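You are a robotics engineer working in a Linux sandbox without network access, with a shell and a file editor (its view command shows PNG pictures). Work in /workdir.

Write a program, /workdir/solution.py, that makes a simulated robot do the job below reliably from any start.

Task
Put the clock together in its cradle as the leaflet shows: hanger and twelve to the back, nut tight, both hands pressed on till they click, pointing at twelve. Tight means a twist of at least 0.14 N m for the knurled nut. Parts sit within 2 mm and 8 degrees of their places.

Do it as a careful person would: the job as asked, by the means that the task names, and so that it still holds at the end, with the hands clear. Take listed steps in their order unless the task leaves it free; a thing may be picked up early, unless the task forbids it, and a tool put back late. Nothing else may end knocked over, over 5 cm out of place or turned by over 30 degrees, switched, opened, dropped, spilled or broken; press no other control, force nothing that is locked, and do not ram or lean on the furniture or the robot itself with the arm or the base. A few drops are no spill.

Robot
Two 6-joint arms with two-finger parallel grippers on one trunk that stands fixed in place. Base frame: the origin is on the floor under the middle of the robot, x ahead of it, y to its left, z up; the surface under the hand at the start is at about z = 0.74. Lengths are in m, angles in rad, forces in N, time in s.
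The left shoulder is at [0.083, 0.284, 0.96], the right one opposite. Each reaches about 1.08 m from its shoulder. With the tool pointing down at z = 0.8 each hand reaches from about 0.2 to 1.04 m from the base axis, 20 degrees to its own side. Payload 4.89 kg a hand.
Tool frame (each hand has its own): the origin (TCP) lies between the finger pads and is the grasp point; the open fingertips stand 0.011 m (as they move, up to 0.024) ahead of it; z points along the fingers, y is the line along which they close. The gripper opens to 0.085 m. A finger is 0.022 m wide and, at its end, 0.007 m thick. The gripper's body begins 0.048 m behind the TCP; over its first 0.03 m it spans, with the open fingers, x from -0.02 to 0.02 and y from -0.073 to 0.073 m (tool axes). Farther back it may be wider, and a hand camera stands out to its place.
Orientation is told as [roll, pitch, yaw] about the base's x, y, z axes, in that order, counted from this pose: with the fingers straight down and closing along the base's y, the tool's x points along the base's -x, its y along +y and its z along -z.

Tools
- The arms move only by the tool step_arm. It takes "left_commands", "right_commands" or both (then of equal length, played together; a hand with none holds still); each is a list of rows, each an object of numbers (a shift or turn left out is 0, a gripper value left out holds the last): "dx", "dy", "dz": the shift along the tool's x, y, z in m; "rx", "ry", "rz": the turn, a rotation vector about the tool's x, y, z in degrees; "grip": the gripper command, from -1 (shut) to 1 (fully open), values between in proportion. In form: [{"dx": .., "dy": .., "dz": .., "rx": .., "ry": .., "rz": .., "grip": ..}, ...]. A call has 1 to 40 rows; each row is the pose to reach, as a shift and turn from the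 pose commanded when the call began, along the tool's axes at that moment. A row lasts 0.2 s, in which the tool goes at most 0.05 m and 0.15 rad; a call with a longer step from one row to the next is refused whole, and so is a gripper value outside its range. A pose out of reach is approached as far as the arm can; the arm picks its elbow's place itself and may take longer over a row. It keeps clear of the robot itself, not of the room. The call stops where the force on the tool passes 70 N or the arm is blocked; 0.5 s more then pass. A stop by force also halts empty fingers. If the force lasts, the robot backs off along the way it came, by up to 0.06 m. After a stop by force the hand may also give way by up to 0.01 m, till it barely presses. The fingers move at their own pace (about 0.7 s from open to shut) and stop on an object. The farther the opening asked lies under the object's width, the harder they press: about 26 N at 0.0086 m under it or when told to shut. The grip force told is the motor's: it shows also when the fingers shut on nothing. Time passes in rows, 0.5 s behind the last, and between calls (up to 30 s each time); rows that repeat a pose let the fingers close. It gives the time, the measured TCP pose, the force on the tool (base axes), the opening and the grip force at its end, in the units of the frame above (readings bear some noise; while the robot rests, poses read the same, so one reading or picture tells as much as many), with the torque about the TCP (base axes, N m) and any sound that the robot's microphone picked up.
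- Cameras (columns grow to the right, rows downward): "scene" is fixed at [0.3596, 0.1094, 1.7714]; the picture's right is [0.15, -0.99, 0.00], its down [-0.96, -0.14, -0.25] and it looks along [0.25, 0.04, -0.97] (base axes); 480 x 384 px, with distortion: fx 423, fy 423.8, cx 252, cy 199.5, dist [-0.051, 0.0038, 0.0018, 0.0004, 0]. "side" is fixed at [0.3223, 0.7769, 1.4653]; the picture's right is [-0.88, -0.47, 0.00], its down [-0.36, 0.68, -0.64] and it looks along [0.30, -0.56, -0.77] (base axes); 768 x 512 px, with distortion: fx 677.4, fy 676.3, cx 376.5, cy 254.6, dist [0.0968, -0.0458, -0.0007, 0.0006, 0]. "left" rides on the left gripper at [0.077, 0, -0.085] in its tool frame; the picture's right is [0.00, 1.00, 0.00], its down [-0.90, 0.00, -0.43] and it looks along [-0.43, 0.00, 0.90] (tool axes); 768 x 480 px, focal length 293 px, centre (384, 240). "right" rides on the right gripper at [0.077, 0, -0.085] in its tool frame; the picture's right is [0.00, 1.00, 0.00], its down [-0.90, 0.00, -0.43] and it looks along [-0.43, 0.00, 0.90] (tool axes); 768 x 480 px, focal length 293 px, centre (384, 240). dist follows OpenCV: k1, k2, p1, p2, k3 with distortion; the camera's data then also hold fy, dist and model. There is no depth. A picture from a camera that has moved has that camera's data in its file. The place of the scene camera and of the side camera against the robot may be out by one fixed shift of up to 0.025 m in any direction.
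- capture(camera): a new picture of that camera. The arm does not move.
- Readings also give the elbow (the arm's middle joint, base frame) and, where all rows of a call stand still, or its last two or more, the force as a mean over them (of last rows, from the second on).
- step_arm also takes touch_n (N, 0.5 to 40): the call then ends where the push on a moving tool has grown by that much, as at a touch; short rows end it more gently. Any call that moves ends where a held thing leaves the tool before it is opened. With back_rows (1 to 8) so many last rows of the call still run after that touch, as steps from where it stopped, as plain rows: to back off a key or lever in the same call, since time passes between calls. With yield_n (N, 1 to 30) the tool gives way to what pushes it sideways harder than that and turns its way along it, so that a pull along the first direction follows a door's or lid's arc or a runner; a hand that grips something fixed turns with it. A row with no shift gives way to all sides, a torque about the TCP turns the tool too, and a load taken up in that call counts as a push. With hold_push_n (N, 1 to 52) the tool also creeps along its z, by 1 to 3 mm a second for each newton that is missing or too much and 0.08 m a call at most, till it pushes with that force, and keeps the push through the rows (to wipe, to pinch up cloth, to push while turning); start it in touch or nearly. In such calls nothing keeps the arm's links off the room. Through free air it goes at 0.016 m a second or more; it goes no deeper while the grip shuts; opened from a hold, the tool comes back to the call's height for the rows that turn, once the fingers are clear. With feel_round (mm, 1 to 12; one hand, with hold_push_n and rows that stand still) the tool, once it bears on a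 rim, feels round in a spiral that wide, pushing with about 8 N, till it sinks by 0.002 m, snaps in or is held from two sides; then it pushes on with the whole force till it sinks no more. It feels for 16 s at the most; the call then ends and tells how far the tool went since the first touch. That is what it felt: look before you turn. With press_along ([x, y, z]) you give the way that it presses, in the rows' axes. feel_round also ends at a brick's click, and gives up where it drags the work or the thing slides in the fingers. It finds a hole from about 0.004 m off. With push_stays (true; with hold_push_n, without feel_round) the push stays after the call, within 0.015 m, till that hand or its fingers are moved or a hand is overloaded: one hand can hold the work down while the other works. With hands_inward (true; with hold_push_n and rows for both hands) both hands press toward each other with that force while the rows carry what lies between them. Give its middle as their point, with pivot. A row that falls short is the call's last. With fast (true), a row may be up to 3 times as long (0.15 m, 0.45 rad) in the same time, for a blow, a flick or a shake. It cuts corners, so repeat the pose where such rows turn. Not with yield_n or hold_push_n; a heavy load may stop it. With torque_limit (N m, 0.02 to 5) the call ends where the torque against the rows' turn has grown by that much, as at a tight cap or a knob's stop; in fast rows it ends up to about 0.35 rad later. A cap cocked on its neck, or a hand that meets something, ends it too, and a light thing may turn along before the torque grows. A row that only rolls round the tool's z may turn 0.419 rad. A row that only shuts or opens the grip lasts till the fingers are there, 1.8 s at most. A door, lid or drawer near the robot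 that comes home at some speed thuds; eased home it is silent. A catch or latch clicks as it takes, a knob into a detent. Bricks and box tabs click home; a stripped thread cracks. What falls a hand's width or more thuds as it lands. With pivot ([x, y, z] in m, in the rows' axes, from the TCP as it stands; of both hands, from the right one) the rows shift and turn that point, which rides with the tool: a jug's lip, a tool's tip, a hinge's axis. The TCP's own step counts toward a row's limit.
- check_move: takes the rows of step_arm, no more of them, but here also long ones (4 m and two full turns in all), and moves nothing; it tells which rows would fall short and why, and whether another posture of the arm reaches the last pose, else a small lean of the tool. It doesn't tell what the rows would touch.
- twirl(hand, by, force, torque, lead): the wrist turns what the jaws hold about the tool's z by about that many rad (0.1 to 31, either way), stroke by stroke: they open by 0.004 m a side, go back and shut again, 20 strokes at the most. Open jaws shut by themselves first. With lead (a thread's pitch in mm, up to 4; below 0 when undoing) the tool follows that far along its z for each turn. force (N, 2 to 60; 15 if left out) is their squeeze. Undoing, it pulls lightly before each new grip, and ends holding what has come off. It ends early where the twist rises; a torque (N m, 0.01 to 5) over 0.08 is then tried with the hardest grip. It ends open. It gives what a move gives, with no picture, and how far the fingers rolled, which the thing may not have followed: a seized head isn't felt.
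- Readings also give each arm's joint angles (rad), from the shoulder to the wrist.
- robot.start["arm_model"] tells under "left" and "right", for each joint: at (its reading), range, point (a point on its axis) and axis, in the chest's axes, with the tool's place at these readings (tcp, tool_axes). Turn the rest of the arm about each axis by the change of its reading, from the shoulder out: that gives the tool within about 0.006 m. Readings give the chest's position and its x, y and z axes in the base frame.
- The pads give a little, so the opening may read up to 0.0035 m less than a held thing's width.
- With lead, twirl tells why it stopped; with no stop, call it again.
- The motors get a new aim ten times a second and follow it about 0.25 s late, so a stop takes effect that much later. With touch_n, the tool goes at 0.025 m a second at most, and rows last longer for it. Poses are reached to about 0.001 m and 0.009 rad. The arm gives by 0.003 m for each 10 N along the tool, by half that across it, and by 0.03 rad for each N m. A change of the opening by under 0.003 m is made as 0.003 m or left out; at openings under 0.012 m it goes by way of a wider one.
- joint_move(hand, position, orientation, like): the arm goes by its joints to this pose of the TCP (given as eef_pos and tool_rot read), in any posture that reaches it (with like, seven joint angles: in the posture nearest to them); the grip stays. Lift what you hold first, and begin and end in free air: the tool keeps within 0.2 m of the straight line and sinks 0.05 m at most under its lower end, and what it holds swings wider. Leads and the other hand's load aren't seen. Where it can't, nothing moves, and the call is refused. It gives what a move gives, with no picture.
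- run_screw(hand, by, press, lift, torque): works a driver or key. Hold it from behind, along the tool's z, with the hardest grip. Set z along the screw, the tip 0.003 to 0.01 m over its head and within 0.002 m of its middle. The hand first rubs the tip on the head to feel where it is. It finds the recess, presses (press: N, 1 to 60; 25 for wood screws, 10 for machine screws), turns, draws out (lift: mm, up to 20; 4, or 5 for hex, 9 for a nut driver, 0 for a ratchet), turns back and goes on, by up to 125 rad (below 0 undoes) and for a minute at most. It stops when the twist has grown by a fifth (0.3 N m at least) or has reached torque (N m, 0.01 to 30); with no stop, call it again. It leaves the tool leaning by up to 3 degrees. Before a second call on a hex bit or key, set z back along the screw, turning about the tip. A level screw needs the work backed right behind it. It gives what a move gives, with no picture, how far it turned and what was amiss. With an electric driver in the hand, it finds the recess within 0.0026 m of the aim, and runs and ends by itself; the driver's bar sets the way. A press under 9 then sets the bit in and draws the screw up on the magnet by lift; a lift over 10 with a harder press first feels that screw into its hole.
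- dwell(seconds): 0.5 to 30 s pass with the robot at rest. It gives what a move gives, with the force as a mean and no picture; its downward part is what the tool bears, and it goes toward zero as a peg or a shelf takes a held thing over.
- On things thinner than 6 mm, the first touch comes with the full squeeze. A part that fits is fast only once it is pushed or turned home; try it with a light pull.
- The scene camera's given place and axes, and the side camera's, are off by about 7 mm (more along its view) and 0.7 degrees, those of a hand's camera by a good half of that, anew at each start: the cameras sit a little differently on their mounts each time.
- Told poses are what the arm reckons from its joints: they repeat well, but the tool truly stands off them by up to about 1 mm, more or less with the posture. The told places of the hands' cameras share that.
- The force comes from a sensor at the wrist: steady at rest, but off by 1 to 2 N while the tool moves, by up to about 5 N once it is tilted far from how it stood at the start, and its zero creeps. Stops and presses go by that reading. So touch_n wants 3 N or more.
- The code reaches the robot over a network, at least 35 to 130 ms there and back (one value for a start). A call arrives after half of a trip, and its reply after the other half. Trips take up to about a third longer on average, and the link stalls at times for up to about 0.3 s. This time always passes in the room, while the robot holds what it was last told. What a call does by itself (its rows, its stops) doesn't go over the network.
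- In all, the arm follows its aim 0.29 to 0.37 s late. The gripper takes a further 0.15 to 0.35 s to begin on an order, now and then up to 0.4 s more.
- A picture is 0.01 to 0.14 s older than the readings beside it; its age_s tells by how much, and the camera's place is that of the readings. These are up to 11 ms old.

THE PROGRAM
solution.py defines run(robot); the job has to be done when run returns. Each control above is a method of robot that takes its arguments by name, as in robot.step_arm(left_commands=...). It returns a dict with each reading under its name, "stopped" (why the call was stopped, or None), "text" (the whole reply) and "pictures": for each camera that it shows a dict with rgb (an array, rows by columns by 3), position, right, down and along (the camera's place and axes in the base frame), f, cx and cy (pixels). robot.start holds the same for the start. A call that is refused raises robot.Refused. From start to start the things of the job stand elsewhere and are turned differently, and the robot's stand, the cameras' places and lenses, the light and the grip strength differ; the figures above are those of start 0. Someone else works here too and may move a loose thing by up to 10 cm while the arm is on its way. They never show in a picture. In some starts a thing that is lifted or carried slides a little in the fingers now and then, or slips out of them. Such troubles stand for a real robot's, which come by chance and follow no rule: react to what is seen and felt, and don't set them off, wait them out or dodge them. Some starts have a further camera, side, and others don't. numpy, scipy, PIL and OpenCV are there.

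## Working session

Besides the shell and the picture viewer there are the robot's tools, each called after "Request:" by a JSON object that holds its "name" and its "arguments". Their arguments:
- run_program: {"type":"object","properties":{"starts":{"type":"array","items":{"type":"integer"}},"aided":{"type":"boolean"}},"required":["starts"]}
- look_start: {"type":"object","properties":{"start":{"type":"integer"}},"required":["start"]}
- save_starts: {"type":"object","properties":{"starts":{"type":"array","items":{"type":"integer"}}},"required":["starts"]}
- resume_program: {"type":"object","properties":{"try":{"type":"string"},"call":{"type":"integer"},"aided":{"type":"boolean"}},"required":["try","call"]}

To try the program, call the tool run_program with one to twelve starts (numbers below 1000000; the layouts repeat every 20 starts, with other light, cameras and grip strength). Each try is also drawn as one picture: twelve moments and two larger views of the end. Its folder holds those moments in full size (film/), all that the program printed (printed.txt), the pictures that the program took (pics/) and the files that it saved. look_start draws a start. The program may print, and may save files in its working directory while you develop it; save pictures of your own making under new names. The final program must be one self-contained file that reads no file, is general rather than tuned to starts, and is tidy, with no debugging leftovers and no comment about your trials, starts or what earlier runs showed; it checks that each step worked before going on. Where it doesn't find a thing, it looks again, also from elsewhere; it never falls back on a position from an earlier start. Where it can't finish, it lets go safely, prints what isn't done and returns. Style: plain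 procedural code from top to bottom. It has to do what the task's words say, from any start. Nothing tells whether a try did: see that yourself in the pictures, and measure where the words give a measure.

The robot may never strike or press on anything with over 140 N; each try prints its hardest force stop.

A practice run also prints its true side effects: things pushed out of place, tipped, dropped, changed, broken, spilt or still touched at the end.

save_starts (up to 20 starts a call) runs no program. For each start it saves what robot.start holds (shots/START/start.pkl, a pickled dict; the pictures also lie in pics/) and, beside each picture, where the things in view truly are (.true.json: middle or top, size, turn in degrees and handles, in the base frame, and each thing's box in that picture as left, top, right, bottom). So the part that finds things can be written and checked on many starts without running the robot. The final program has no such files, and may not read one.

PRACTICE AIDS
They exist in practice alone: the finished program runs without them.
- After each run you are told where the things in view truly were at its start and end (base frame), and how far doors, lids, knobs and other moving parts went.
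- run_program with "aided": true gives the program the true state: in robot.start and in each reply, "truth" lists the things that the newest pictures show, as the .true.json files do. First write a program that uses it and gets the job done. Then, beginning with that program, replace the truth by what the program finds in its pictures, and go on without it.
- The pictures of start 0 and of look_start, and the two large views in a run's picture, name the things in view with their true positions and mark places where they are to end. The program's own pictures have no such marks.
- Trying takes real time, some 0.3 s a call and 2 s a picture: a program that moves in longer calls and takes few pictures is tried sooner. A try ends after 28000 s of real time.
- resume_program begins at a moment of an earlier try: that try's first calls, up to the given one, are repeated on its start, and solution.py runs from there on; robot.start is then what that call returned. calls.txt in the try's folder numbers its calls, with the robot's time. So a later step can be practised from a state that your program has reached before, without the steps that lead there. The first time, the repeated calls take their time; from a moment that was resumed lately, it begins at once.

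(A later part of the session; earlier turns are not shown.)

```bash
cd /workdir; cat src/00_head.txt src/10_motion.py src/20_camera.py src/30_shapes.py
```

```text
"""Put a clock together in its cradle: movement, rubber washer, dial, brass washer, nut, hour hand, minute hand.

The hand cameras find each part by its colours and measure it by its edges. Each step is checked by sight, touch or
sound, and is begun anew from what is seen if it did not work.
"""
import cv2
import numpy as np
from scipy.optimize import least_squares
from scipy.spatial.transform import Rotation

UP = np.array([0.0, 0.0, 1.0])
TOOL_DOWN = np.diag([-1.0, 1.0, -1.0])
FULL_OPENING = 0.085
TIP = 0.0241                    # fingertips ahead of the TCP, jaws half shut or less
GIVE = 0.00055                  # how far the arm's aim lies beyond the tool for each N of a push
TRAVEL_HEIGHT = 0.92
BASES = {'left': np.array([0.06, 0.42]), 'right': np.array([0.06, -0.42])}
PARKING = {'left': np.array([0.4, 0.66, 1.06, 0, 0, 0]), 'right': np.array([0.4, -0.6, 1.06, 0, 0, 0])}
CAMERA_PLACE = np.array([0.077, 0.0, -0.085])
CAMERA_AXES = np.array([[0.0, -0.90283, -0.43], [1.0, 0.0, 0.0], [0.0, -0.43, 0.90283]])

now = {}                        # the latest readings
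sounds = []                     # what the microphone has picked up
aim = {}                        # per hand: commanded x, y, z, roll, pitch, yaw
mount = {}                      # per hand: the camera's shift and turn off its told mount
balance = {}                    # per hand: colour gains that make the table grey
world = {}                      # per part: its pose when last seen
carried = {}                    # per hand that holds a part: the part's name and its pose in the tool's frame


class Trouble(Exception):
    """A step that could not be done."""


def wrap(angle):
    return (angle + np.pi) % (2 * np.pi) - np.pi


def unit(vector):
    return vector / np.maximum(np.linalg.norm(vector, axis=-1, keepdims=True), 1e-12)


def heading(angle):
    return np.array([np.cos(angle), np.sin(angle), 0.0])


def turn(rpy):
    return Rotation.from_euler('xyz', rpy).as_matrix()


def tool_axes(pose):
    return turn(pose[3:]) @ TOOL_DOWN


def tool_pose(place, yaw=0.0, pitch=0.0, roll=0.0):
    return np.r_[place, roll, pitch, yaw]


def raised(pose, by):
    return pose + np.r_[0.0, 0.0, by, 0.0, 0.0, 0.0]


def backed(pose, by):
    return pose - np.r_[by * tool_axes(pose)[:, 2], 0.0, 0.0, 0.0]


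def bearing(hand, place):
    """Direction and distance of a place from the arm's base."""
    out = place[:2] - BASES[hand]
    return np.arctan2(out[1], out[0]), np.linalg.norm(out)


def read_pose(hand):
    pose = np.r_[now[hand + '_eef_pos'], now[hand + '_tool_rot']]
    if hand in aim:
        pose[5] = aim[hand][5] + wrap(pose[5] - aim[hand][5])
    return pose


def path(start, goal, step):
    count = max(np.linalg.norm(goal[:3] - start[:3]) / step, np.abs(goal[3:] - start[3:]).sum() / 0.14, 1)
    return list(np.linspace(start, goal, int(np.ceil(count)) + 1)[1:])


def rows_for(hand, poses):
    axes = tool_axes(aim[hand])
    rows = []
    for pose in poses:
        shift = axes.T @ (pose[:3] - aim[hand][:3])
        twist = Rotation.from_matrix(axes.T @ tool_axes(pose)).as_rotvec(degrees=True)
        rows.append(dict(zip(('dx', 'dy', 'dz', 'rx', 'ry', 'rz'), map(float, [*shift, *twist]))))
    return rows


def note(reply):
    now.clear()
    now.update(reply)
    sounds.append(str(reply.get('heard')))


def play(robot, hand, poses, **options):
    """Run the tool through these poses, as far as it gets. Gives the reason for a stop, or None."""
    for first in range(0, len(poses), 20):
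        part = poses[first:first + 20]
        note(robot.step_arm(**{hand + '_commands': rows_for(hand, part)}, **options))
        aim[hand] = part[-1].copy()
        miss = read_pose(hand) - aim[hand]
        if now['stopped'] or np.linalg.norm(miss[:3]) > 0.005 or np.abs(miss[3:]).max() > 0.05:
            aim[hand] += miss
            break
    return now['stopped']


def move(robot, hand, *goals, step=0.04):
    """Move through free air by way of these poses and come to rest. Gives whether the last was reached."""
    for route in (goals, goals[-1:]):
        poses = [aim[hand]]
        for goal in route:
            poses += path(poses[-1], goal, step)
        stop = play(robot, hand, poses[1:] + [poses[-1]] * 2)
        if stop:
            raise Trouble(f'the {hand} arm stopped: {stop}')
        miss = read_pose(hand) - goals[-1]
        if np.linalg.norm(miss[:3]) < 0.0015 and np.abs(miss[3:]).max() < 0.02:
            aim[hand] += 0.4 * miss
            return True
        log('miss', hand, miss * 1000)
        aim[hand] = read_pose(hand)
        if np.linalg.norm(miss[:3]) > 0.03:
            break
    return False


def go(robot, hand, *goals, step=0.04):
    if not move(robot, hand, *goals, step=step):
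        raise Trouble(f'a pose is out of the {hand} arm\'s reach')


def within_reach(hand, pose):
    """The pose of the upright tool, drawn toward the arm's base if the arm is too short for it."""
    ahead, distance = bearing(hand, pose)
    return pose - np.r_[max(0.0, distance - 0.893 + 0.3 * (pose[2] - 0.92)) * heading(ahead), 0.0, 0.0, 0.0]


def travel(robot, hand, goal, height=TRAVEL_HEIGHT):
    """Go up, across and down to a pose. Gives whether it was reached."""
    if np.linalg.norm(goal[:2] - aim[hand][:2]) < 0.003:
        return move(robot, hand, goal)
    ends = [within_reach(hand, raised(pose, max(0.0, height - pose[2]))) for pose in (aim[hand], goal)]
    return move(robot, hand, *ends, goal)


def park(robot, hand):
    if np.linalg.norm(aim[hand][:3] - PARKING[hand][:3]) > 0.03:
        travel(robot, hand, PARKING[hand], 1.0)


def approach(robot, hand, goal, touch=4.0, step=0.004):
    """Go straight toward a pose till something is felt. Gives whether something was."""
    return play(robot, hand, path(aim[hand], goal, step) + [goal], touch_n=touch) is not None


def push(robot, hand, force, **options):
    """Bear down along the fingers with this force."""
    play(robot, hand, [aim[hand]] * 10, hold_push_n=force, **options)
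    aim[hand] = backed(read_pose(hand), -GIVE * force)


def set_jaws(robot, hand, opening):
    command = float(np.clip(2 * opening / FULL_OPENING - 1, -1, 1))
    for _ in range(3):
        note(robot.step_arm(**{hand + '_commands': [{'grip': command}]}))
        if not now['stopped']:
            return


def look(robot, hand):
    picture = robot.capture(camera=hand)['pictures'][hand]
    axes = np.column_stack([picture['right'], picture['down'], picture['along']])
    return {'hand': hand, 'rgb': np.asarray(picture['rgb']), 'f': picture['f'],
            'centre': np.array([picture['cx'], picture['cy']]), 'opening': now[hand + '_width'],
            'place': np.array(now[hand + '_eef_pos']),
            'axes': Rotation.from_matrix(axes @ CAMERA_AXES.T).as_matrix()}


def camera(view, error=None):
    """Place and axes of the camera that took this view."""
    error = mount[view['hand']] if error is None else error
    return (view['place'] + view['axes'] @ (CAMERA_PLACE + error[:3]),
            view['axes'] @ Rotation.from_rotvec(error[3:]).as_matrix() @ CAMERA_AXES)


def project(view, points, error=None):
    place, axes = camera(view, error)
    local = (points - place) @ axes
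    return local[..., :2] / np.maximum(local[..., 2:], 1e-3) * view['f'] + view['centre']


def sample(image, pixels):
    grid = pixels.astype(np.float32).reshape(len(pixels), -1, 2)
    values = cv2.remap(image, grid, None, cv2.INTER_LINEAR, borderMode=cv2.BORDER_REPLICATE)
    return values.reshape(pixels.shape[:-1] + image.shape[2:])


def colours(view):
    """The picture with its colour cast taken out."""
    if 'colours' not in view:
        view['colours'] = view['rgb'].astype(np.float32) * balance[view['hand']]
    return view['colours']


def set_balance(hand, views):
    """Most of what a survey shows is grey table."""
    pixels = np.concatenate([v['rgb'][20:280:4, 100:-100:4].reshape(-1, 3) for v in views]).astype(float) + 1
    grey = np.median(pixels / pixels.mean(1, keepdims=True), 0)
    balance[hand] = (1 / 255 / grey).astype(np.float32)


def clear_of_gripper(view):
    """Mask of the picture's pixels that show neither the fingers nor the gripper's body."""
    if 'clear' not in view:
        mask = np.full(view['rgb'].shape[:2], 255, np.uint8)
        half = view['opening'] / 2
        tip = TIP - 0.013 * max(0.0, (half - 0.02) / 0.0225) ** 2
        margin = 0.0007 if mount[view['hand']].any() else 0.005
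        finger = [(0.011, half - margin, tip + margin), (0.011, half + 0.008 + margin, tip + margin),
                  (0.012, half + 0.016 + margin, tip - 0.03), (0.012, half - margin, tip - 0.04)]
        linkage = [(0.016, half + 0.003, tip - 0.03), (0.02, half + 0.036, tip - 0.03),
                   (0.02, 0.08, -0.055), (0.02, min(half, 0.012), -0.05)]
        body = [(0.02, -0.08, -0.042), (0.02, 0.08, -0.042), (0.02, 0.08, -0.07), (0.02, -0.08, -0.07)]
        for part in (finger, linkage, body):
            for side in (-1, 1):
                corners = np.array([(sign * x, side * y, z) for x, y, z in part for sign in (-1, 1)])
                pixels = project(view, view['place'] + corners @ view['axes'].T)
                cv2.fillConvexPoly(mask, cv2.convexHull(np.round(pixels).astype(np.int32)), 0)
        mask[:3], mask[-3:], mask[:, :3], mask[:, -3:] = 0, 0, 0, 0
        view['clear'] = mask
    return view['clear']


# The parts. Each has its origin in the middle of its top face and its x axis toward
# the hanger, the twelve or the tip. Outlines are given in mm.

def frame(place, axes=np.eye(3)):
    matrix = np.eye(4)
    matrix[:3, :3], matrix[:3, 3] = axes, place
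    return matrix


def placed(pose, points):
    return points @ pose[:3, :3].T + pose[:3, 3]


def yaw_of(pose):
    return np.arctan2(pose[1, 0], pose[0, 0])


def tilt_of(pose):
    return np.arccos(np.clip(pose[2, 2], -1, 1))


def arc(radius, middle=(0, 0), first=0.0, last=360.0, count=24):
    angles = np.radians(np.linspace(first, last, count + 1))
    return np.c_[np.cos(angles), np.sin(angles)] * radius + middle


def rounded_square(half, radius):
    signs = ((1, 1), (-1, 1), (-1, -1), (1, -1))
    corners = [arc(radius, np.multiply(s, half - radius), 90 * i, 90 * i + 90, 6) for i, s in enumerate(signs)]
    return np.vstack(corners + [corners[0][:1]])


def trace(line, z, gap):
    """Evenly spaced points along a line, and the normals to the right of its way."""
    line = np.asarray(line, float)
    length = np.r_[0, np.cumsum(np.linalg.norm(np.diff(line, axis=0), axis=1))]
    count = max(2, int(length[-1] / gap))
    at = (np.arange(count) + 0.5) * length[-1] / count
    points, ahead, behind = (np.c_[np.interp(at + d, length, line[:, 0]), np.interp(at + d, length, line[:, 1])]
                             for d in (0, gap / 3, -gap / 3))
    way = unit(ahead - behind)
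    return np.c_[points, np.full(count, z)] / 1000, np.c_[way[:, 1], -way[:, 0], np.zeros(count)]


def wall(line, top, bottom, gap=1.0, crease=False):
    """Edges of an upright wall: its top shows where it faces away (1), its foot where it faces the camera (-1)."""
    edges = [(*trace(line, top, gap), 0 if crease else 1)]
    return edges if bottom is None else edges + [(*trace(line, bottom, gap), -1)]


def spots(lines, z=0.0, gap=2.0):
    return np.vstack([trace(line, z, gap)[0] for line in lines])


def circle(radius, middle=(0, 0)):
    return arc(radius, middle, count=72)


def leanings(yaws=(0,), lean=0.0):
    flat = [turn([0, 0, np.radians(yaw)]) for yaw in yaws]
    return np.array(flat + [Rotation.from_rotvec(lean * heading(a)).as_matrix()
                            for a in np.arange(12 if lean else 0) * np.pi / 6])


def ring_shape(colour, outer, inner, height):
    face = spots([circle(inner + 1.8), circle((inner + outer) / 2), circle(outer - 1.6)])
    cues = [(colour, face, spots([circle(outer + 1.8), circle(outer + 3.5)]))]
    if colour != 'dark':
        cues.append((colour, face, spots([circle(1.0), circle(inner - 1.7)], gap=1.0)))
    thick = height > 3
    edges = wall(circle(outer), -0.2, 0.2 - height, 0.7, thick)
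    edges += wall(circle(inner)[::-1], -0.2, None if thick else 0.2 - height, 0.7, thick)
    return {'cues': cues, 'edges': edges, 'turns': leanings(lean=0.55), 'round': True, 'height': height / 1000}


def hand_shape(colour, hole, root, waist, widest, length):
    upper = np.array([(length, 0.4), (waist, widest), (6.6, root)])
    tail = np.array([(-6.6, 3.2), (-18, 4.2), (-18, -4.2), (-6.6, -3.2)])
    blade = np.vstack([upper[::-1] * [1, -1], upper])
    hub = wall(circle(7.1), -0.2, None, 0.5, True) + wall(circle(hole)[::-1], -0.1, None, 0.6, True)
    for first in (40, 220):
        hub += wall(arc(7.1, first=first, last=first + 100), -0.2, -5.8, 0.7)[1:]
    edges, overturned = (hub + wall(blade, top, top - 1.9, 1.5) + wall(tail, top, top - 1.9) for top in (-4.0, -0.1))
    cues = [(colour, spots([circle(5.0)]), spots([arc(10.5, first=a, last=a + 100) for a in (40, 220)]))]
    cues.append(('dark', spots([circle(hole / 4)], -0.5, 0.8), spots([circle(5.0)])))
    for first, last in ((-16, -9), (9, length / 2), (length / 2, length - 10)):
        inside = spots([[(first, y), (last, y)] for y in (-1, 1)], -3)
        cues.append((colour, inside, spots([[(first, y), (last, y)] for y in (-8.5, 8.5)], -3)))
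    return {'cues': cues, 'marks': cues[2:], 'edges': edges, 'overturned': overturned,
            'turns': leanings(range(0, 360, 3)), 'height': 0.006, 'length': length / 1000}


def movement_shape():
    hanger = [(28, -8.9), (50, -8.9), (50, 8.9), (28, 8.9)]
    body = spots([rounded_square(25, 6), rounded_square(20, 5)], gap=5)
    bush = np.array([(0, 0, z / 1000) for z in range(2, 15, 2)])
    cues = [('dark', body, spots([rounded_square(37, 14)], -8, 5)), ('yellow', bush, body)]
    return {'cues': cues, 'edges': wall(rounded_square(28, 7.5), -0.3, -15.7, 1.5), 'posts': SHAFT,
            'hanger': wall(hanger, -0.5, -1.8) + wall(circle(3.9, (42, 0))[::-1], -0.5, -1.8),
            'turns': leanings(range(0, 90, 5)), 'height': 0.016}


def fallen_shape():
    """The movement on its side or face down, in its own axes but with -x the way up. It is gripped at its upper edge."""
    return {'cues': [('dark', spots([circle(3), circle(8)]), spots([circle(48), circle(54)], gap=6))],
            'edges': movement_shape()['edges'], 'posts': SHAFT, 'turns': leanings(), 'height': 0.056,
            'handle': frame([-0.028, 0.0, -0.008], turn([0, -np.pi / 2, 0]))}


def cradle_shape():
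    edges, clips = wall(rounded_square(33.7, 1.5), -0.4, None, 2.0), []
    for index, signs in enumerate(((1, 1), (-1, 1), (-1, -1), (1, -1))):
        inner, middle, outer = (arc(r, np.multiply(signs, 20.8), 90 * index, 90 * index + 90) for r in (7.7, 9.7, 11.7))
        edges += wall(np.vstack([outer, inner[::-1], outer[:1]]), 7, 0, 0.8)
        clips.append(middle)
    top = spots([rounded_square(8, 4), rounded_square(20, 14), circle(25)], gap=5)
    return {'cues': [('wood', top, spots([clip], 6.5)) for clip in clips], 'edges': edges,
            'turns': leanings(range(-45, 45, 3))}


def dial_shape():
    hours = [80 * heading(np.pi / 6 * hour)[:2] for hour in range(1, 12)]
    between = [80 * heading(np.pi / 6 * (hour + 0.5))[:2] for hour in range(12)]
    edges = wall(circle(89.9), -0.3, -5.7, 6.0)
    for dot in hours:
        edges += wall(circle(2.7, dot), 0, None, 1.2, True)
    gaps = spots([circle(1.0, middle) for middle in between], gap=3)
    cues = [('blue', spots([circle(86), circle(74)], gap=8), spots([circle(96), circle(100)], -3, 8))]
    marks = [('yellow', spots([circle(0.8, dot) for dot in hours], gap=2), gaps),
             ('yellow', spots([[(73, -4), (73, 4), (75, 3), (75, -3)]], gap=1.5), gaps)]
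    return {'cues': cues, 'marks': marks, 'edges': edges, 'turns': leanings(), 'height': 0.006}


SHAFT = [(0.0039, 0.002, 0.014), (0.0026, 0.0185, 0.023), (0.00175, 0.0255, 0.029)]    # radius, from, to
SHAPES = {'cradle': cradle_shape(), 'movement': movement_shape(), 'fallen movement': fallen_shape(), 'dial': dial_shape(),
          'rubber washer': ring_shape('dark', 13, 4.4, 2), 'brass washer': ring_shape('yellow', 10.5, 4.4, 1.6),
          'nut': ring_shape('pale', 10.4, 4.2, 7),
          'hour hand': hand_shape('yellow', 2.9, 3.3, 35, 5.2, 53),
          'minute hand': hand_shape('pale', 2.0, 3.1, 50, 3.9, 75)}
```

```bash
cd /workdir; cat src/40_vision.py src/45_calibrate.py src/48_measure.py src/50_find.py
```

```text
def channel(view, name):
    """A picture of one colour quality, scaled so that a clear difference is about 2."""
    if name not in view:
        red, green, blue = cv2.split(cv2.GaussianBlur(colours(view), (0, 0), 0.6))
        most = np.maximum(np.maximum(red, green), blue) + 0.05
        if name == 'dark':
            view[name] = -np.log(most) / 0.14
        elif name == 'pale':
            view[name] = np.log(np.minimum(np.minimum(red, green), blue) + 0.05) / 0.06
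        elif name == 'yellow':
            view[name] = np.clip(np.minimum(2 * green - red - blue, red - blue) / most, 0, 0.25) / 0.04
        elif name == 'blue':
            view[name] = np.clip((blue - red) / most, 0, 0.16) / 0.04
        else:
            view[name] = np.clip((red - blue) / most, 0, 0.4) / 0.07
    return view[name]


def likeness(view, cues, places, turns):
    """For each pose, how well the colours on and beside the part differ as they should (1 at best)."""
    scores = []
    for name, on, off in cues:
        pixels = project(view, places[:, None] + np.vstack([on, off]) @ turns.transpose(0, 2, 1))
        values = sample(channel(view, name), pixels)
        seen = sample(clear_of_gripper(view), pixels) > 250
        level = (values[:, :len(on)].mean(1) + values[:, len(on):].mean(1)) / 2
        votes = np.tanh(values - level[:, None]) * seen
        scores.append((votes[:, :len(on)].mean(1) - votes[:, len(on):].mean(1)) / 2)
    return (np.min(scores, 0) + np.mean(scores, 0)) / 2


def candidates(view, cues, middle, reach, count):
    """Places on the level of middle where the part's colours, averaged over all its turns, fit best."""
    name, on, off = cues[0]
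    size = np.linalg.norm(off[:, :2], axis=1).max()
    cell = np.clip(size / 16, 0.001, 0.002)
    steps = np.arange(-int(reach / cell), int(reach / cell) + 1) * cell
    grid = middle + steps[:, None, None] * [1, 0, 0] + steps[None, :, None] * [0, 1, 0]
    pixels = project(view, grid)
    span = np.arange(-int(size / cell) - 2, int(size / cell) + 3) * cell
    radii = np.hypot(span[:, None], span[None, :])
    weights = []
    for points in (on, off):
        weight = np.exp(-((radii[..., None] - np.linalg.norm(points[:, :2], axis=1)) / cell) ** 2).sum(2)
        weights.append((weight / weight.sum()).astype(np.float32))
    plan = sample(channel(view, name), pixels)
    inside, outside = (cv2.filter2D(plan, -1, weight) for weight in weights)
    unrest = np.sqrt(np.maximum(cv2.filter2D(plan * plan, -1, weights[0]) - inside ** 2, 0))
    score = (inside - outside) / (unrest + 1.5)
    score[cv2.filter2D((sample(clear_of_gripper(view), pixels) > 250).astype(np.float32), -1, weights[0]) < 0.7] = 0
    peaks = np.argwhere((score == cv2.dilate(score, np.ones((9, 9)))) & (score > 0.25))
    peaks = sorted(peaks, key=lambda peak: -score[tuple(peak)])[:count]
    return [grid[tuple(peak)] for peak in peaks], cell


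def detect(view, kind, middle, reach, count=8):
    """Likely poses of a part in one view, as (score, pose), the best first."""
    shape = SHAPES[kind]
    places, cell = candidates(view, shape['cues'], middle, reach, count)
    around = np.array([(x, y, 0) for x in range(-2, 3) for y in range(-2, 3)])
    found = []
    for place in places:
        turns = shape['turns']
        for step in (2.0 * cell, cell, 0.4 * cell):
            pairs = np.array([(a, t) for a in range(len(around)) for t in range(len(turns))])
            scores = likeness(view, shape['cues'], place + step * around[pairs[:, 0]], turns[pairs[:, 1]])
            order = pairs[np.argsort(-scores)]
            place, turns = place + step * around[order[0, 0]], turns[list(dict.fromkeys(order[:, 1]))[:6]]
        found.append((scores.max(), frame(place, turns[0])))
    return sorted(found, key=lambda item: -item[0])


def shown_edges(view, edges, posts, pose):
    """The points of the part's edges that this view can show, and the ways in which the edges run there."""
    eye = pose[:3, :3].T @ (camera(view)[0] - pose[:3, 3])
    points, ways = [], []
    for spot, normal, side in edges:
        keep = side * eye[2] * np.sum((eye - spot) * normal, axis=1) <= 0
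        points.append(spot[keep])
        ways.append(np.cross(UP, normal[keep]))
    for radius, low, high in posts:
        heights = np.arange(low, high, 0.0005)[:, None]
        for sign in (-1, 1):
            points.append(sign * radius * unit(np.cross(UP, eye)) + heights * UP)
            ways.append(np.ones_like(heights) * UP)
    return np.vstack(points), np.vstack(ways)


def drawn_edges(view, edges, posts, pose):
    """The part's edge points that no finger hides, with their pixels and their normals in the picture."""
    points, ways = shown_edges(view, edges, posts, pose)
    pixels = project(view, placed(pose, points))
    along = unit(project(view, placed(pose, points + 1e-4 * ways)) - pixels)
    keep = sample(clear_of_gripper(view), pixels) > 250
    return points[keep], pixels[keep], along[keep, ::-1] * [1, -1]


def contrast(view, pixels, normal):
    """How much the colour changes across these pixels."""
    if 'smooth' not in view:
        view['smooth'] = cv2.GaussianBlur(colours(view), (0, 0), 0.6)
    ahead, behind = (sample(view['smooth'], pixels + side * normal) for side in (0.75, -0.75))
    return np.linalg.norm(ahead - behind, axis=-1) / (np.linalg.norm(ahead + behind, axis=-1) ** 0.5 + 0.1)


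def snap(views, edges, posts, pose, reach, depth=0.0, step=0.0005):
    """Shift a pose, by reach within the part's plane and by depth out of it, to where its edges meet most contrast."""
    across, up = (np.arange(-int(far / step), int(far / step) + 1) * step for far in (reach, depth))
    shifts = np.array([(x, y, z) for x in across for y in across for z in up])
    score = -np.linalg.norm(shifts, axis=1)
    for view in views:
        points, _, normal = drawn_edges(view, edges, posts, pose)
        if len(points):
            every = len(points) // 150 + 1
            pixels = project(view, placed(pose, points[::every] + shifts[:, None]))
            score += np.tanh(contrast(view, pixels, normal[::every]) / 0.08).mean(1)
    return pose @ frame(shifts[score.argmax()])


def find_edges(view, edges, posts, pose, reach):
    """Look across each expected edge for the real one. Gives the points seen, their pixels, normals and strengths."""
    points, pixels, normal = drawn_edges(view, edges, posts, pose)
    if not len(points):
        return points, pixels, normal, np.zeros(0)
    offsets = np.arange(-reach - 0.25, reach + 0.26, 0.25)
    slope = contrast(view, pixels[:, None] + offsets[:, None] * normal[:, None], normal[:, None])
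    peak = (slope[:, 1:-1] >= slope[:, :-2]) & (slope[:, 1:-1] > slope[:, 2:])
    merit = peak * slope[:, 1:-1] * np.exp(-(offsets[1:-1] / reach) ** 2)
    rows, best = np.arange(len(points)), merit.argmax(1) + 1
    before, top, after = slope[rows, best - 1], slope[rows, best], slope[rows, best + 1]
    offset = offsets[best] + 0.125 * np.clip((after - before) / np.maximum(2 * top - before - after, 1e-6), -1, 1)
    strength = np.clip((top - 0.012) / 0.04, 0, 1) * peak.any(1)
    return points, pixels + offset[:, None] * normal, normal, strength


def nudged(pose, change, axes):
    return frame(pose[:3, 3] + axes @ change[:3], Rotation.from_rotvec(axes @ change[3:]).as_matrix() @ pose[:3, :3])


def fit(views, edges, posts, start, spread, axes=np.eye(3), reaches=(4, 3, 2, 1.5)):
    """Refine a pose till the part's edges lie on those in the views.

    spread tells how far start may be off, along and about axes. Gives the pose and the share of edges met.
    """
    change, pose, support = np.zeros(6), start, 0.0
    for reach in reaches:
        hits = [find_edges(view, edges, posts, pose, reach) for view in views]
        strength = np.concatenate([hit[3] for hit in hits])
        if len(strength) < 12:
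            return start, 0.0

        def misses(trial):
            at = nudged(start, trial, axes)
            return np.concatenate([np.sum((project(view, placed(at, points)) - pixels) * normal, axis=1)
                                   for view, (points, pixels, normal, _) in zip(views, hits)])

        for _ in range(4):
            miss = misses(change)
            slopes = np.column_stack([(misses(change + step) - miss) / 1e-6 for step in np.eye(6) * 1e-6])
            weight = strength / (1 + (miss / (0.3 * reach)) ** 2)
            stiffness = slopes.T @ (slopes * weight[:, None]) + np.diag(1 / np.square(spread))
            change = change - np.linalg.solve(stiffness, slopes.T @ (weight * miss) + change / np.square(spread))
        pose = nudged(start, change, axes)
        support = np.mean(strength * np.exp(-(misses(change) / 0.9) ** 2))
    return pose, support


def calibrate(hand, views, edges, guesses):
    """Work out how the camera sits on its mount from many views of a few small round things.

    Gives whether the views agree.
    """
    mount[hand] = np.zeros(6)
    state = np.r_[mount[hand], np.ravel(guesses)]
    for reach in (0.012, 0.002, 0.001):
        sightings = []
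        for view in views:
            for index, place in enumerate(state[6:].reshape(-1, 3)):
                pose = snap([view], edges, [], frame(place), reach)
                pose, support = fit([view], edges, [], pose, [0.003] * 3 + [1e-5] * 3, reaches=(3, 2, 1.5))
                if support > 0.5:
                    sightings.append((view, index, project(view, pose[:3, 3])))
        if len({id(view) for view, _, _ in sightings}) < 0.75 * len(views):
            return False

        def misses(trial):
            places = trial[6:].reshape(-1, 3)
            seen = [(project(view, places[index], trial[:6]) - pixel) / 0.25 for view, index, pixel in sightings]
            return np.r_[np.ravel(seen), trial[:3] / 0.004, trial[3:6] / 0.008, (places - guesses).ravel() / 0.02]

        state = least_squares(misses, state, loss='soft_l1', x_scale=0.001).x
        mount[hand] = state[:6]
        for view in views:
            view.pop('clear', None)
    log('cal', hand, mount[hand] * 1000, len(sightings), np.sqrt(np.mean(misses(state)[:2 * len(sightings)] ** 2)) * .25)
    return np.median(np.abs(misses(state)[:2 * len(sightings)])) < 4


def sightings(views, kind, levels):
    """Poses of a part in these distant views, the likeliest first. On a small part, two views have to agree."""
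    seen, reach = [], 0.42 if kind == 'dial' else 0.33
    for number, view in enumerate(views):
        ahead = view['place'] - 0.03 * view['axes'][:, 0]
        for level in levels:
            seen += [(score, number, pose) for score, pose in detect(view, kind, np.r_[ahead[:2], level], reach, 16)]
    ranked = []
    for own, _, pose in seen:
        scores = np.zeros(len(views))
        for score, number, other in seen:
            if np.linalg.norm(other[:3, 3] - pose[:3, 3]) < 0.012:
                scores[number] = max(scores[number], score)
        third, second = np.sort(scores)[-3:-1]
        if (own if kind == 'dial' else second) > 0.5 and own == scores.max():
            ranked.append((own + second + 0.3 * third, pose))
    return [pose for _, pose in sorted(ranked, key=lambda item: -item[0])]


def agreement(views, cues, places, turns):
    return np.mean([likeness(view, cues, places, turns) for view in views], 0)


def refine(views, kind, pose):
    """Fit a part to close views, lying flat unless it clearly leans. Gives its pose and the share of edges met."""
    shape = SHAPES[kind]
    edges, posts = shape['edges'], shape.get('posts', [])
    spin = 1e-5 if shape.get('round') else 0.1
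    flat = frame(pose[:3, 3], turn([0, 0, yaw_of(pose)]))
    flat = fit(views, edges, posts, snap(views, edges, posts, flat, 0.002, 0.002), [0.003] * 3 + [1e-5, 1e-5, spin])
    free = fit(views, edges, posts, snap(views, edges, posts, pose, 0.002, 0.002), [0.003] * 3 + [0.2, 0.2, spin])
    return free if tilt_of(free[0]) > (0.2 if shape.get('round') else 0.05) and free[1] > flat[1] + 0.04 else flat


def orient(views, kind, pose):
    """Turn a pose so that its x axis points to the dial's twelve, a hand's tip or the movement's hanger."""
    shape = SHAPES[kind]
    if 'marks' in shape:
        turns = pose[:3, :3] @ leanings(np.arange(0, 360, 0.5))
        scores = agreement(views, shape['marks'], np.tile(pose[:3, 3], (len(turns), 1)), turns)
        return frame(pose[:3, 3], turns[scores.argmax()])
    if 'hanger' in shape:
        poses = [pose @ frame(np.zeros(3), quarter) for quarter in leanings(range(0, 360, 90))]
        return max(poses, key=lambda at: fit(views, shape['hanger'], [], at, [1e-4] * 6, reaches=(1.5,))[1])
    return pose


def upside_down(views, kind, pose):
    """Whether a clock hand's blade shows level with the top of its hub, instead of with its foot."""
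    if 'overturned' not in SHAPES[kind]:
        return False
    right, wrong = (fit(views, SHAPES[kind][side], [], pose, [0.003] * 3 + [0.1] * 3)[1] for side in ('edges', 'overturned'))
    log('side', right, wrong)
    return wrong > right + 0.02


def fit_fallen(views, middle):
    """Fit the movement about its middle, standing on a side or resting on its pin, whichever way it may point."""
    edges = SHAPES['fallen movement']['edges']
    fits = []
    for axes in (turn(np.radians([0, tilt, yaw])) for tilt in (90, 131) for yaw in range(0, 360, 12)):
        start = snap(views, edges, SHAFT, frame(middle + 0.008 * axes[:, 2], axes), 0.0081, 0.0081, 0.0016)
        fits.append(fit(views, edges, SHAFT, start, [0.003] * 3 + [0.05, 0.05, 0.1]))
    return max(fits, key=lambda found: found[1])


def rubber_shows(views, seat):
    """On the black movement, the rubber washer shows only as a darker line: its rim on the side of the camera."""
    middles = seat[:3, 3] + np.array([(x, y, -3) for x in range(-4, 5) for y in range(-4, 5)]) * 0.0004
    depths = []
    for view in views:
        toward = camera(view)[0] - seat[:3, 3]
        ways = np.array([heading(np.arctan2(toward[1], toward[0]) + angle) for angle in np.linspace(-1.4, 1.4, 40)])
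        inner, rim, outer = (sample(channel(view, 'dark'), project(view, middles[:, None] + radius * ways))
                             for radius in (0.0115, 0.013, 0.0145))
        depths.append(rim - np.maximum(inner, outer))
    log('rubber line', np.median(np.hstack(depths), axis=1).max())
    return np.median(np.hstack(depths), axis=1).max() > 0.08


def measure(views, kind, middle, reach):
    """The pose of a part within reach of middle, from close views from different sides, or None."""
    cues = SHAPES[kind]['cues']
    best, merit = None, 0.35
    for view in views:
        for _, pose in detect(view, kind, middle, reach, 6)[:2]:
            ray = unit(pose[:3, 3] - camera(view)[0])
            places = pose[:3, 3] + np.arange(-0.024, 0.0241, 0.001)[:, None] * ray
            scores = agreement(views, cues, places, np.tile(pose[:3, :3], (len(places), 1, 1)))
            if scores.max() < 0.3:
                continue
            if kind == 'fallen movement':
                pose, support = fit_fallen(views, pose[:3, 3])
            else:
                pose = frame(places[scores.argmax()], pose[:3, :3])
                pose, support = refine(views, kind, orient(views, kind, pose) if kind == 'dial' else pose)
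            worth = support * max(0, agreement(views, cues, pose[None, :3, 3], pose[None, :3, :3])[0]) ** 0.5
            if worth > merit:
                best, merit = pose, worth
    return orient(views, kind, best) if kind == 'movement' and best is not None else best


SURVEY_SPOTS = ((0.46, -0.2), (0.46, -0.45), (0.62, -0.45), (0.62, -0.2), (0.62, 0.05), (0.56, 0.27), (0.42, 0.3),
                (0.46, 0.05))
SURVEY_HEIGHT = 1.05
LOW, HIGH = 0.752, 0.824        # levels of things on the table or board, and on the cradle or dial
ON_POSTS = 0.757                # where top faces lie at first, except for these:
LEVELS = {'cradle': 0.804, 'dial': 0.821, 'nut': 0.751}
CALIBRATION_VIEWS = [((0, 0, 0.12), 0, 0), ((0.03, 0.06, 0.13), 60, 0), ((0, 0, 0.045), 120, 0),
                     ((0, 0, 0.075), 80, 28), ((0, 0, 0.075), 80, -28), ((0, 0, 0.075), 0, -28),
                     ((0, 0, 0.075), 0, 28), ((0, 0, 0.045), 0, 0), ((0.03, -0.06, 0.13), -60, 0),
                     ((0, 0, 0.045), -110, 0)]      # the target in the tool's axes, yaw, pitch


def survey(robot, offset=0.0):
    """Views of the whole table from high up."""
    park(robot, 'left')
    views = []
    for x, y in SURVEY_SPOTS:
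        pose = tool_pose([x + offset, y - offset, SURVEY_HEIGHT], 8 * offset)
        travel(robot, 'right', within_reach('right', pose), SURVEY_HEIGHT)
        views.append(look(robot, 'right'))
    return views


def possible(kind, pose):
    """Whether a part can lie at this pose: not in another's place, in the air, or on the leaflet behind the cradle."""
    apart = {name: np.linalg.norm(pose[:2, 3] - other[:2, 3]) for name, other in world.items() if name not in (kind, 'board')}
    if 'cradle' in apart:
        behind, aside = pose[:2, 3] - world['cradle'][:2, 3]
        if behind > 0.13 and abs(aside) < 0.28:
            return False
    if pose[2, 3] > 0.79:
        return kind in ('cradle', 'dial') or any(apart.get(name, 1.0) < 0.095 for name in ('cradle', 'dial', 'rest'))
    return all(distance > (0.052 if name == 'movement' else 0.014) or world[name][2, 3] > 0.79
               for name, distance in apart.items())


def find_parts(robot):
    """Note roughly where the parts lie."""
    views = survey(robot)
    set_balance('right', views)
    for kind in SHAPES:
        poses = [pose for pose in sightings(views, kind, [LEVELS.get(kind, ON_POSTS)]) if possible(kind, pose)]
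        if poses:
            world[kind] = poses[0]
        log(kind, world.get(kind))
    on_board = [world[kind][:3, 3] for kind in SHAPES if kind in world and kind not in (*LEVELS, 'movement')]
    if on_board:
        world['board'] = frame(np.mean(on_board, 0))


def places_to_look(robot, kind):
    """Where a part may be: where it was last seen, wherever new surveys show its like, or on the clock."""
    if kind in world:
        yield world[kind][:3, 3]
    for offset in (0.05, -0.05):
        poses = sightings(survey(robot, offset), kind, {LEVELS.get(kind, ON_POSTS), 0.745, HIGH})
        places = []
        for pose in poses:
            if possible(kind, pose) and all(np.linalg.norm(pose[:2, 3] - place[:2]) > 0.05 for place in places):
                places.append(pose[:3, 3])
        yield from places[:3]
        if offset > 0 and 'cradle' in world:
            yield np.r_[world['cradle'][:2, 3], HIGH]


def nearer_hand(kind, place):
    """The right arm does the work, except on the dial's rest and where only the left one gets."""
    far = bearing('right', place)[1] > max(0.86, bearing('left', place)[1])
    return 'left' if kind == 'dial' or (kind == 'movement' and far) else 'right'


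def views_from_above(robot, hand, place, height=0.11, swings=(1.0, -1.0)):
    """Views of a place from several sides, with the fingertips higher than anything they could meet."""
    park(robot, 'left' if hand == 'right' else 'right')
    spot = np.r_[place[:2], max(place[2] + height, 0.885)]
    views = []
    for yaw in sorted(swings, reverse=bool(aim[hand][5] > 0)):
        travel(robot, hand, within_reach(hand, tool_pose(spot, yaw)))
        views.append(look(robot, hand))
    return views


def locate(robot, kind, hand=None, swings=(1.0, -1.0)):
    """Find a part and measure its pose from close by. Gives the views that show it."""
    for place in places_to_look(robot, kind):
        for _ in range(3):
            views = views_from_above(robot, hand or nearer_hand(kind, place), place, swings=swings)
            poses = (measure(views, kind, np.r_[place[:2], level], 0.125) for level in (place[2], LOW, HIGH))
            pose = next((pose for pose in poses if pose is not None and possible(kind, pose)), None)
            log('locate', kind, pose)
            if pose is None:
                break
            if np.linalg.norm(pose[:2, 3] - place[:2]) < 0.025:
                world[kind] = pose
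                return views
            place = pose[:3, 3]
    world.pop(kind, None)
    raise Trouble(f'the {kind} was not found')


def calibrate_camera(robot, hand, kind):
    """Measure the mount of a hand's camera on the rubber washer or on the dial's dots."""
    for _ in range(3):
        mount[hand] = np.zeros(6)
        locate(robot, kind, hand, swings=(0.0,))
        views = []
        for target, yaw, pitch in CALIBRATION_VIEWS:
            pose = tool_pose(world[kind][:3, 3], np.radians(yaw), np.radians(pitch))
            pose[:3] -= tool_axes(pose) @ target
            move(robot, hand, pose)
            views.append(look(robot, hand))
        if kind == 'dial':
            edges, middles = wall(circle(2.7), 0, None, 0.5, True), [0.08 * heading(np.pi / 6 * h) for h in range(1, 12, 2)]
        else:
            edges, middles = SHAPES[kind]['edges'], [np.zeros(3)]
        if calibrate(hand, views, edges, placed(world[kind], np.array(middles))):
            return
    raise Trouble(f'the {hand} camera could not be calibrated')
```

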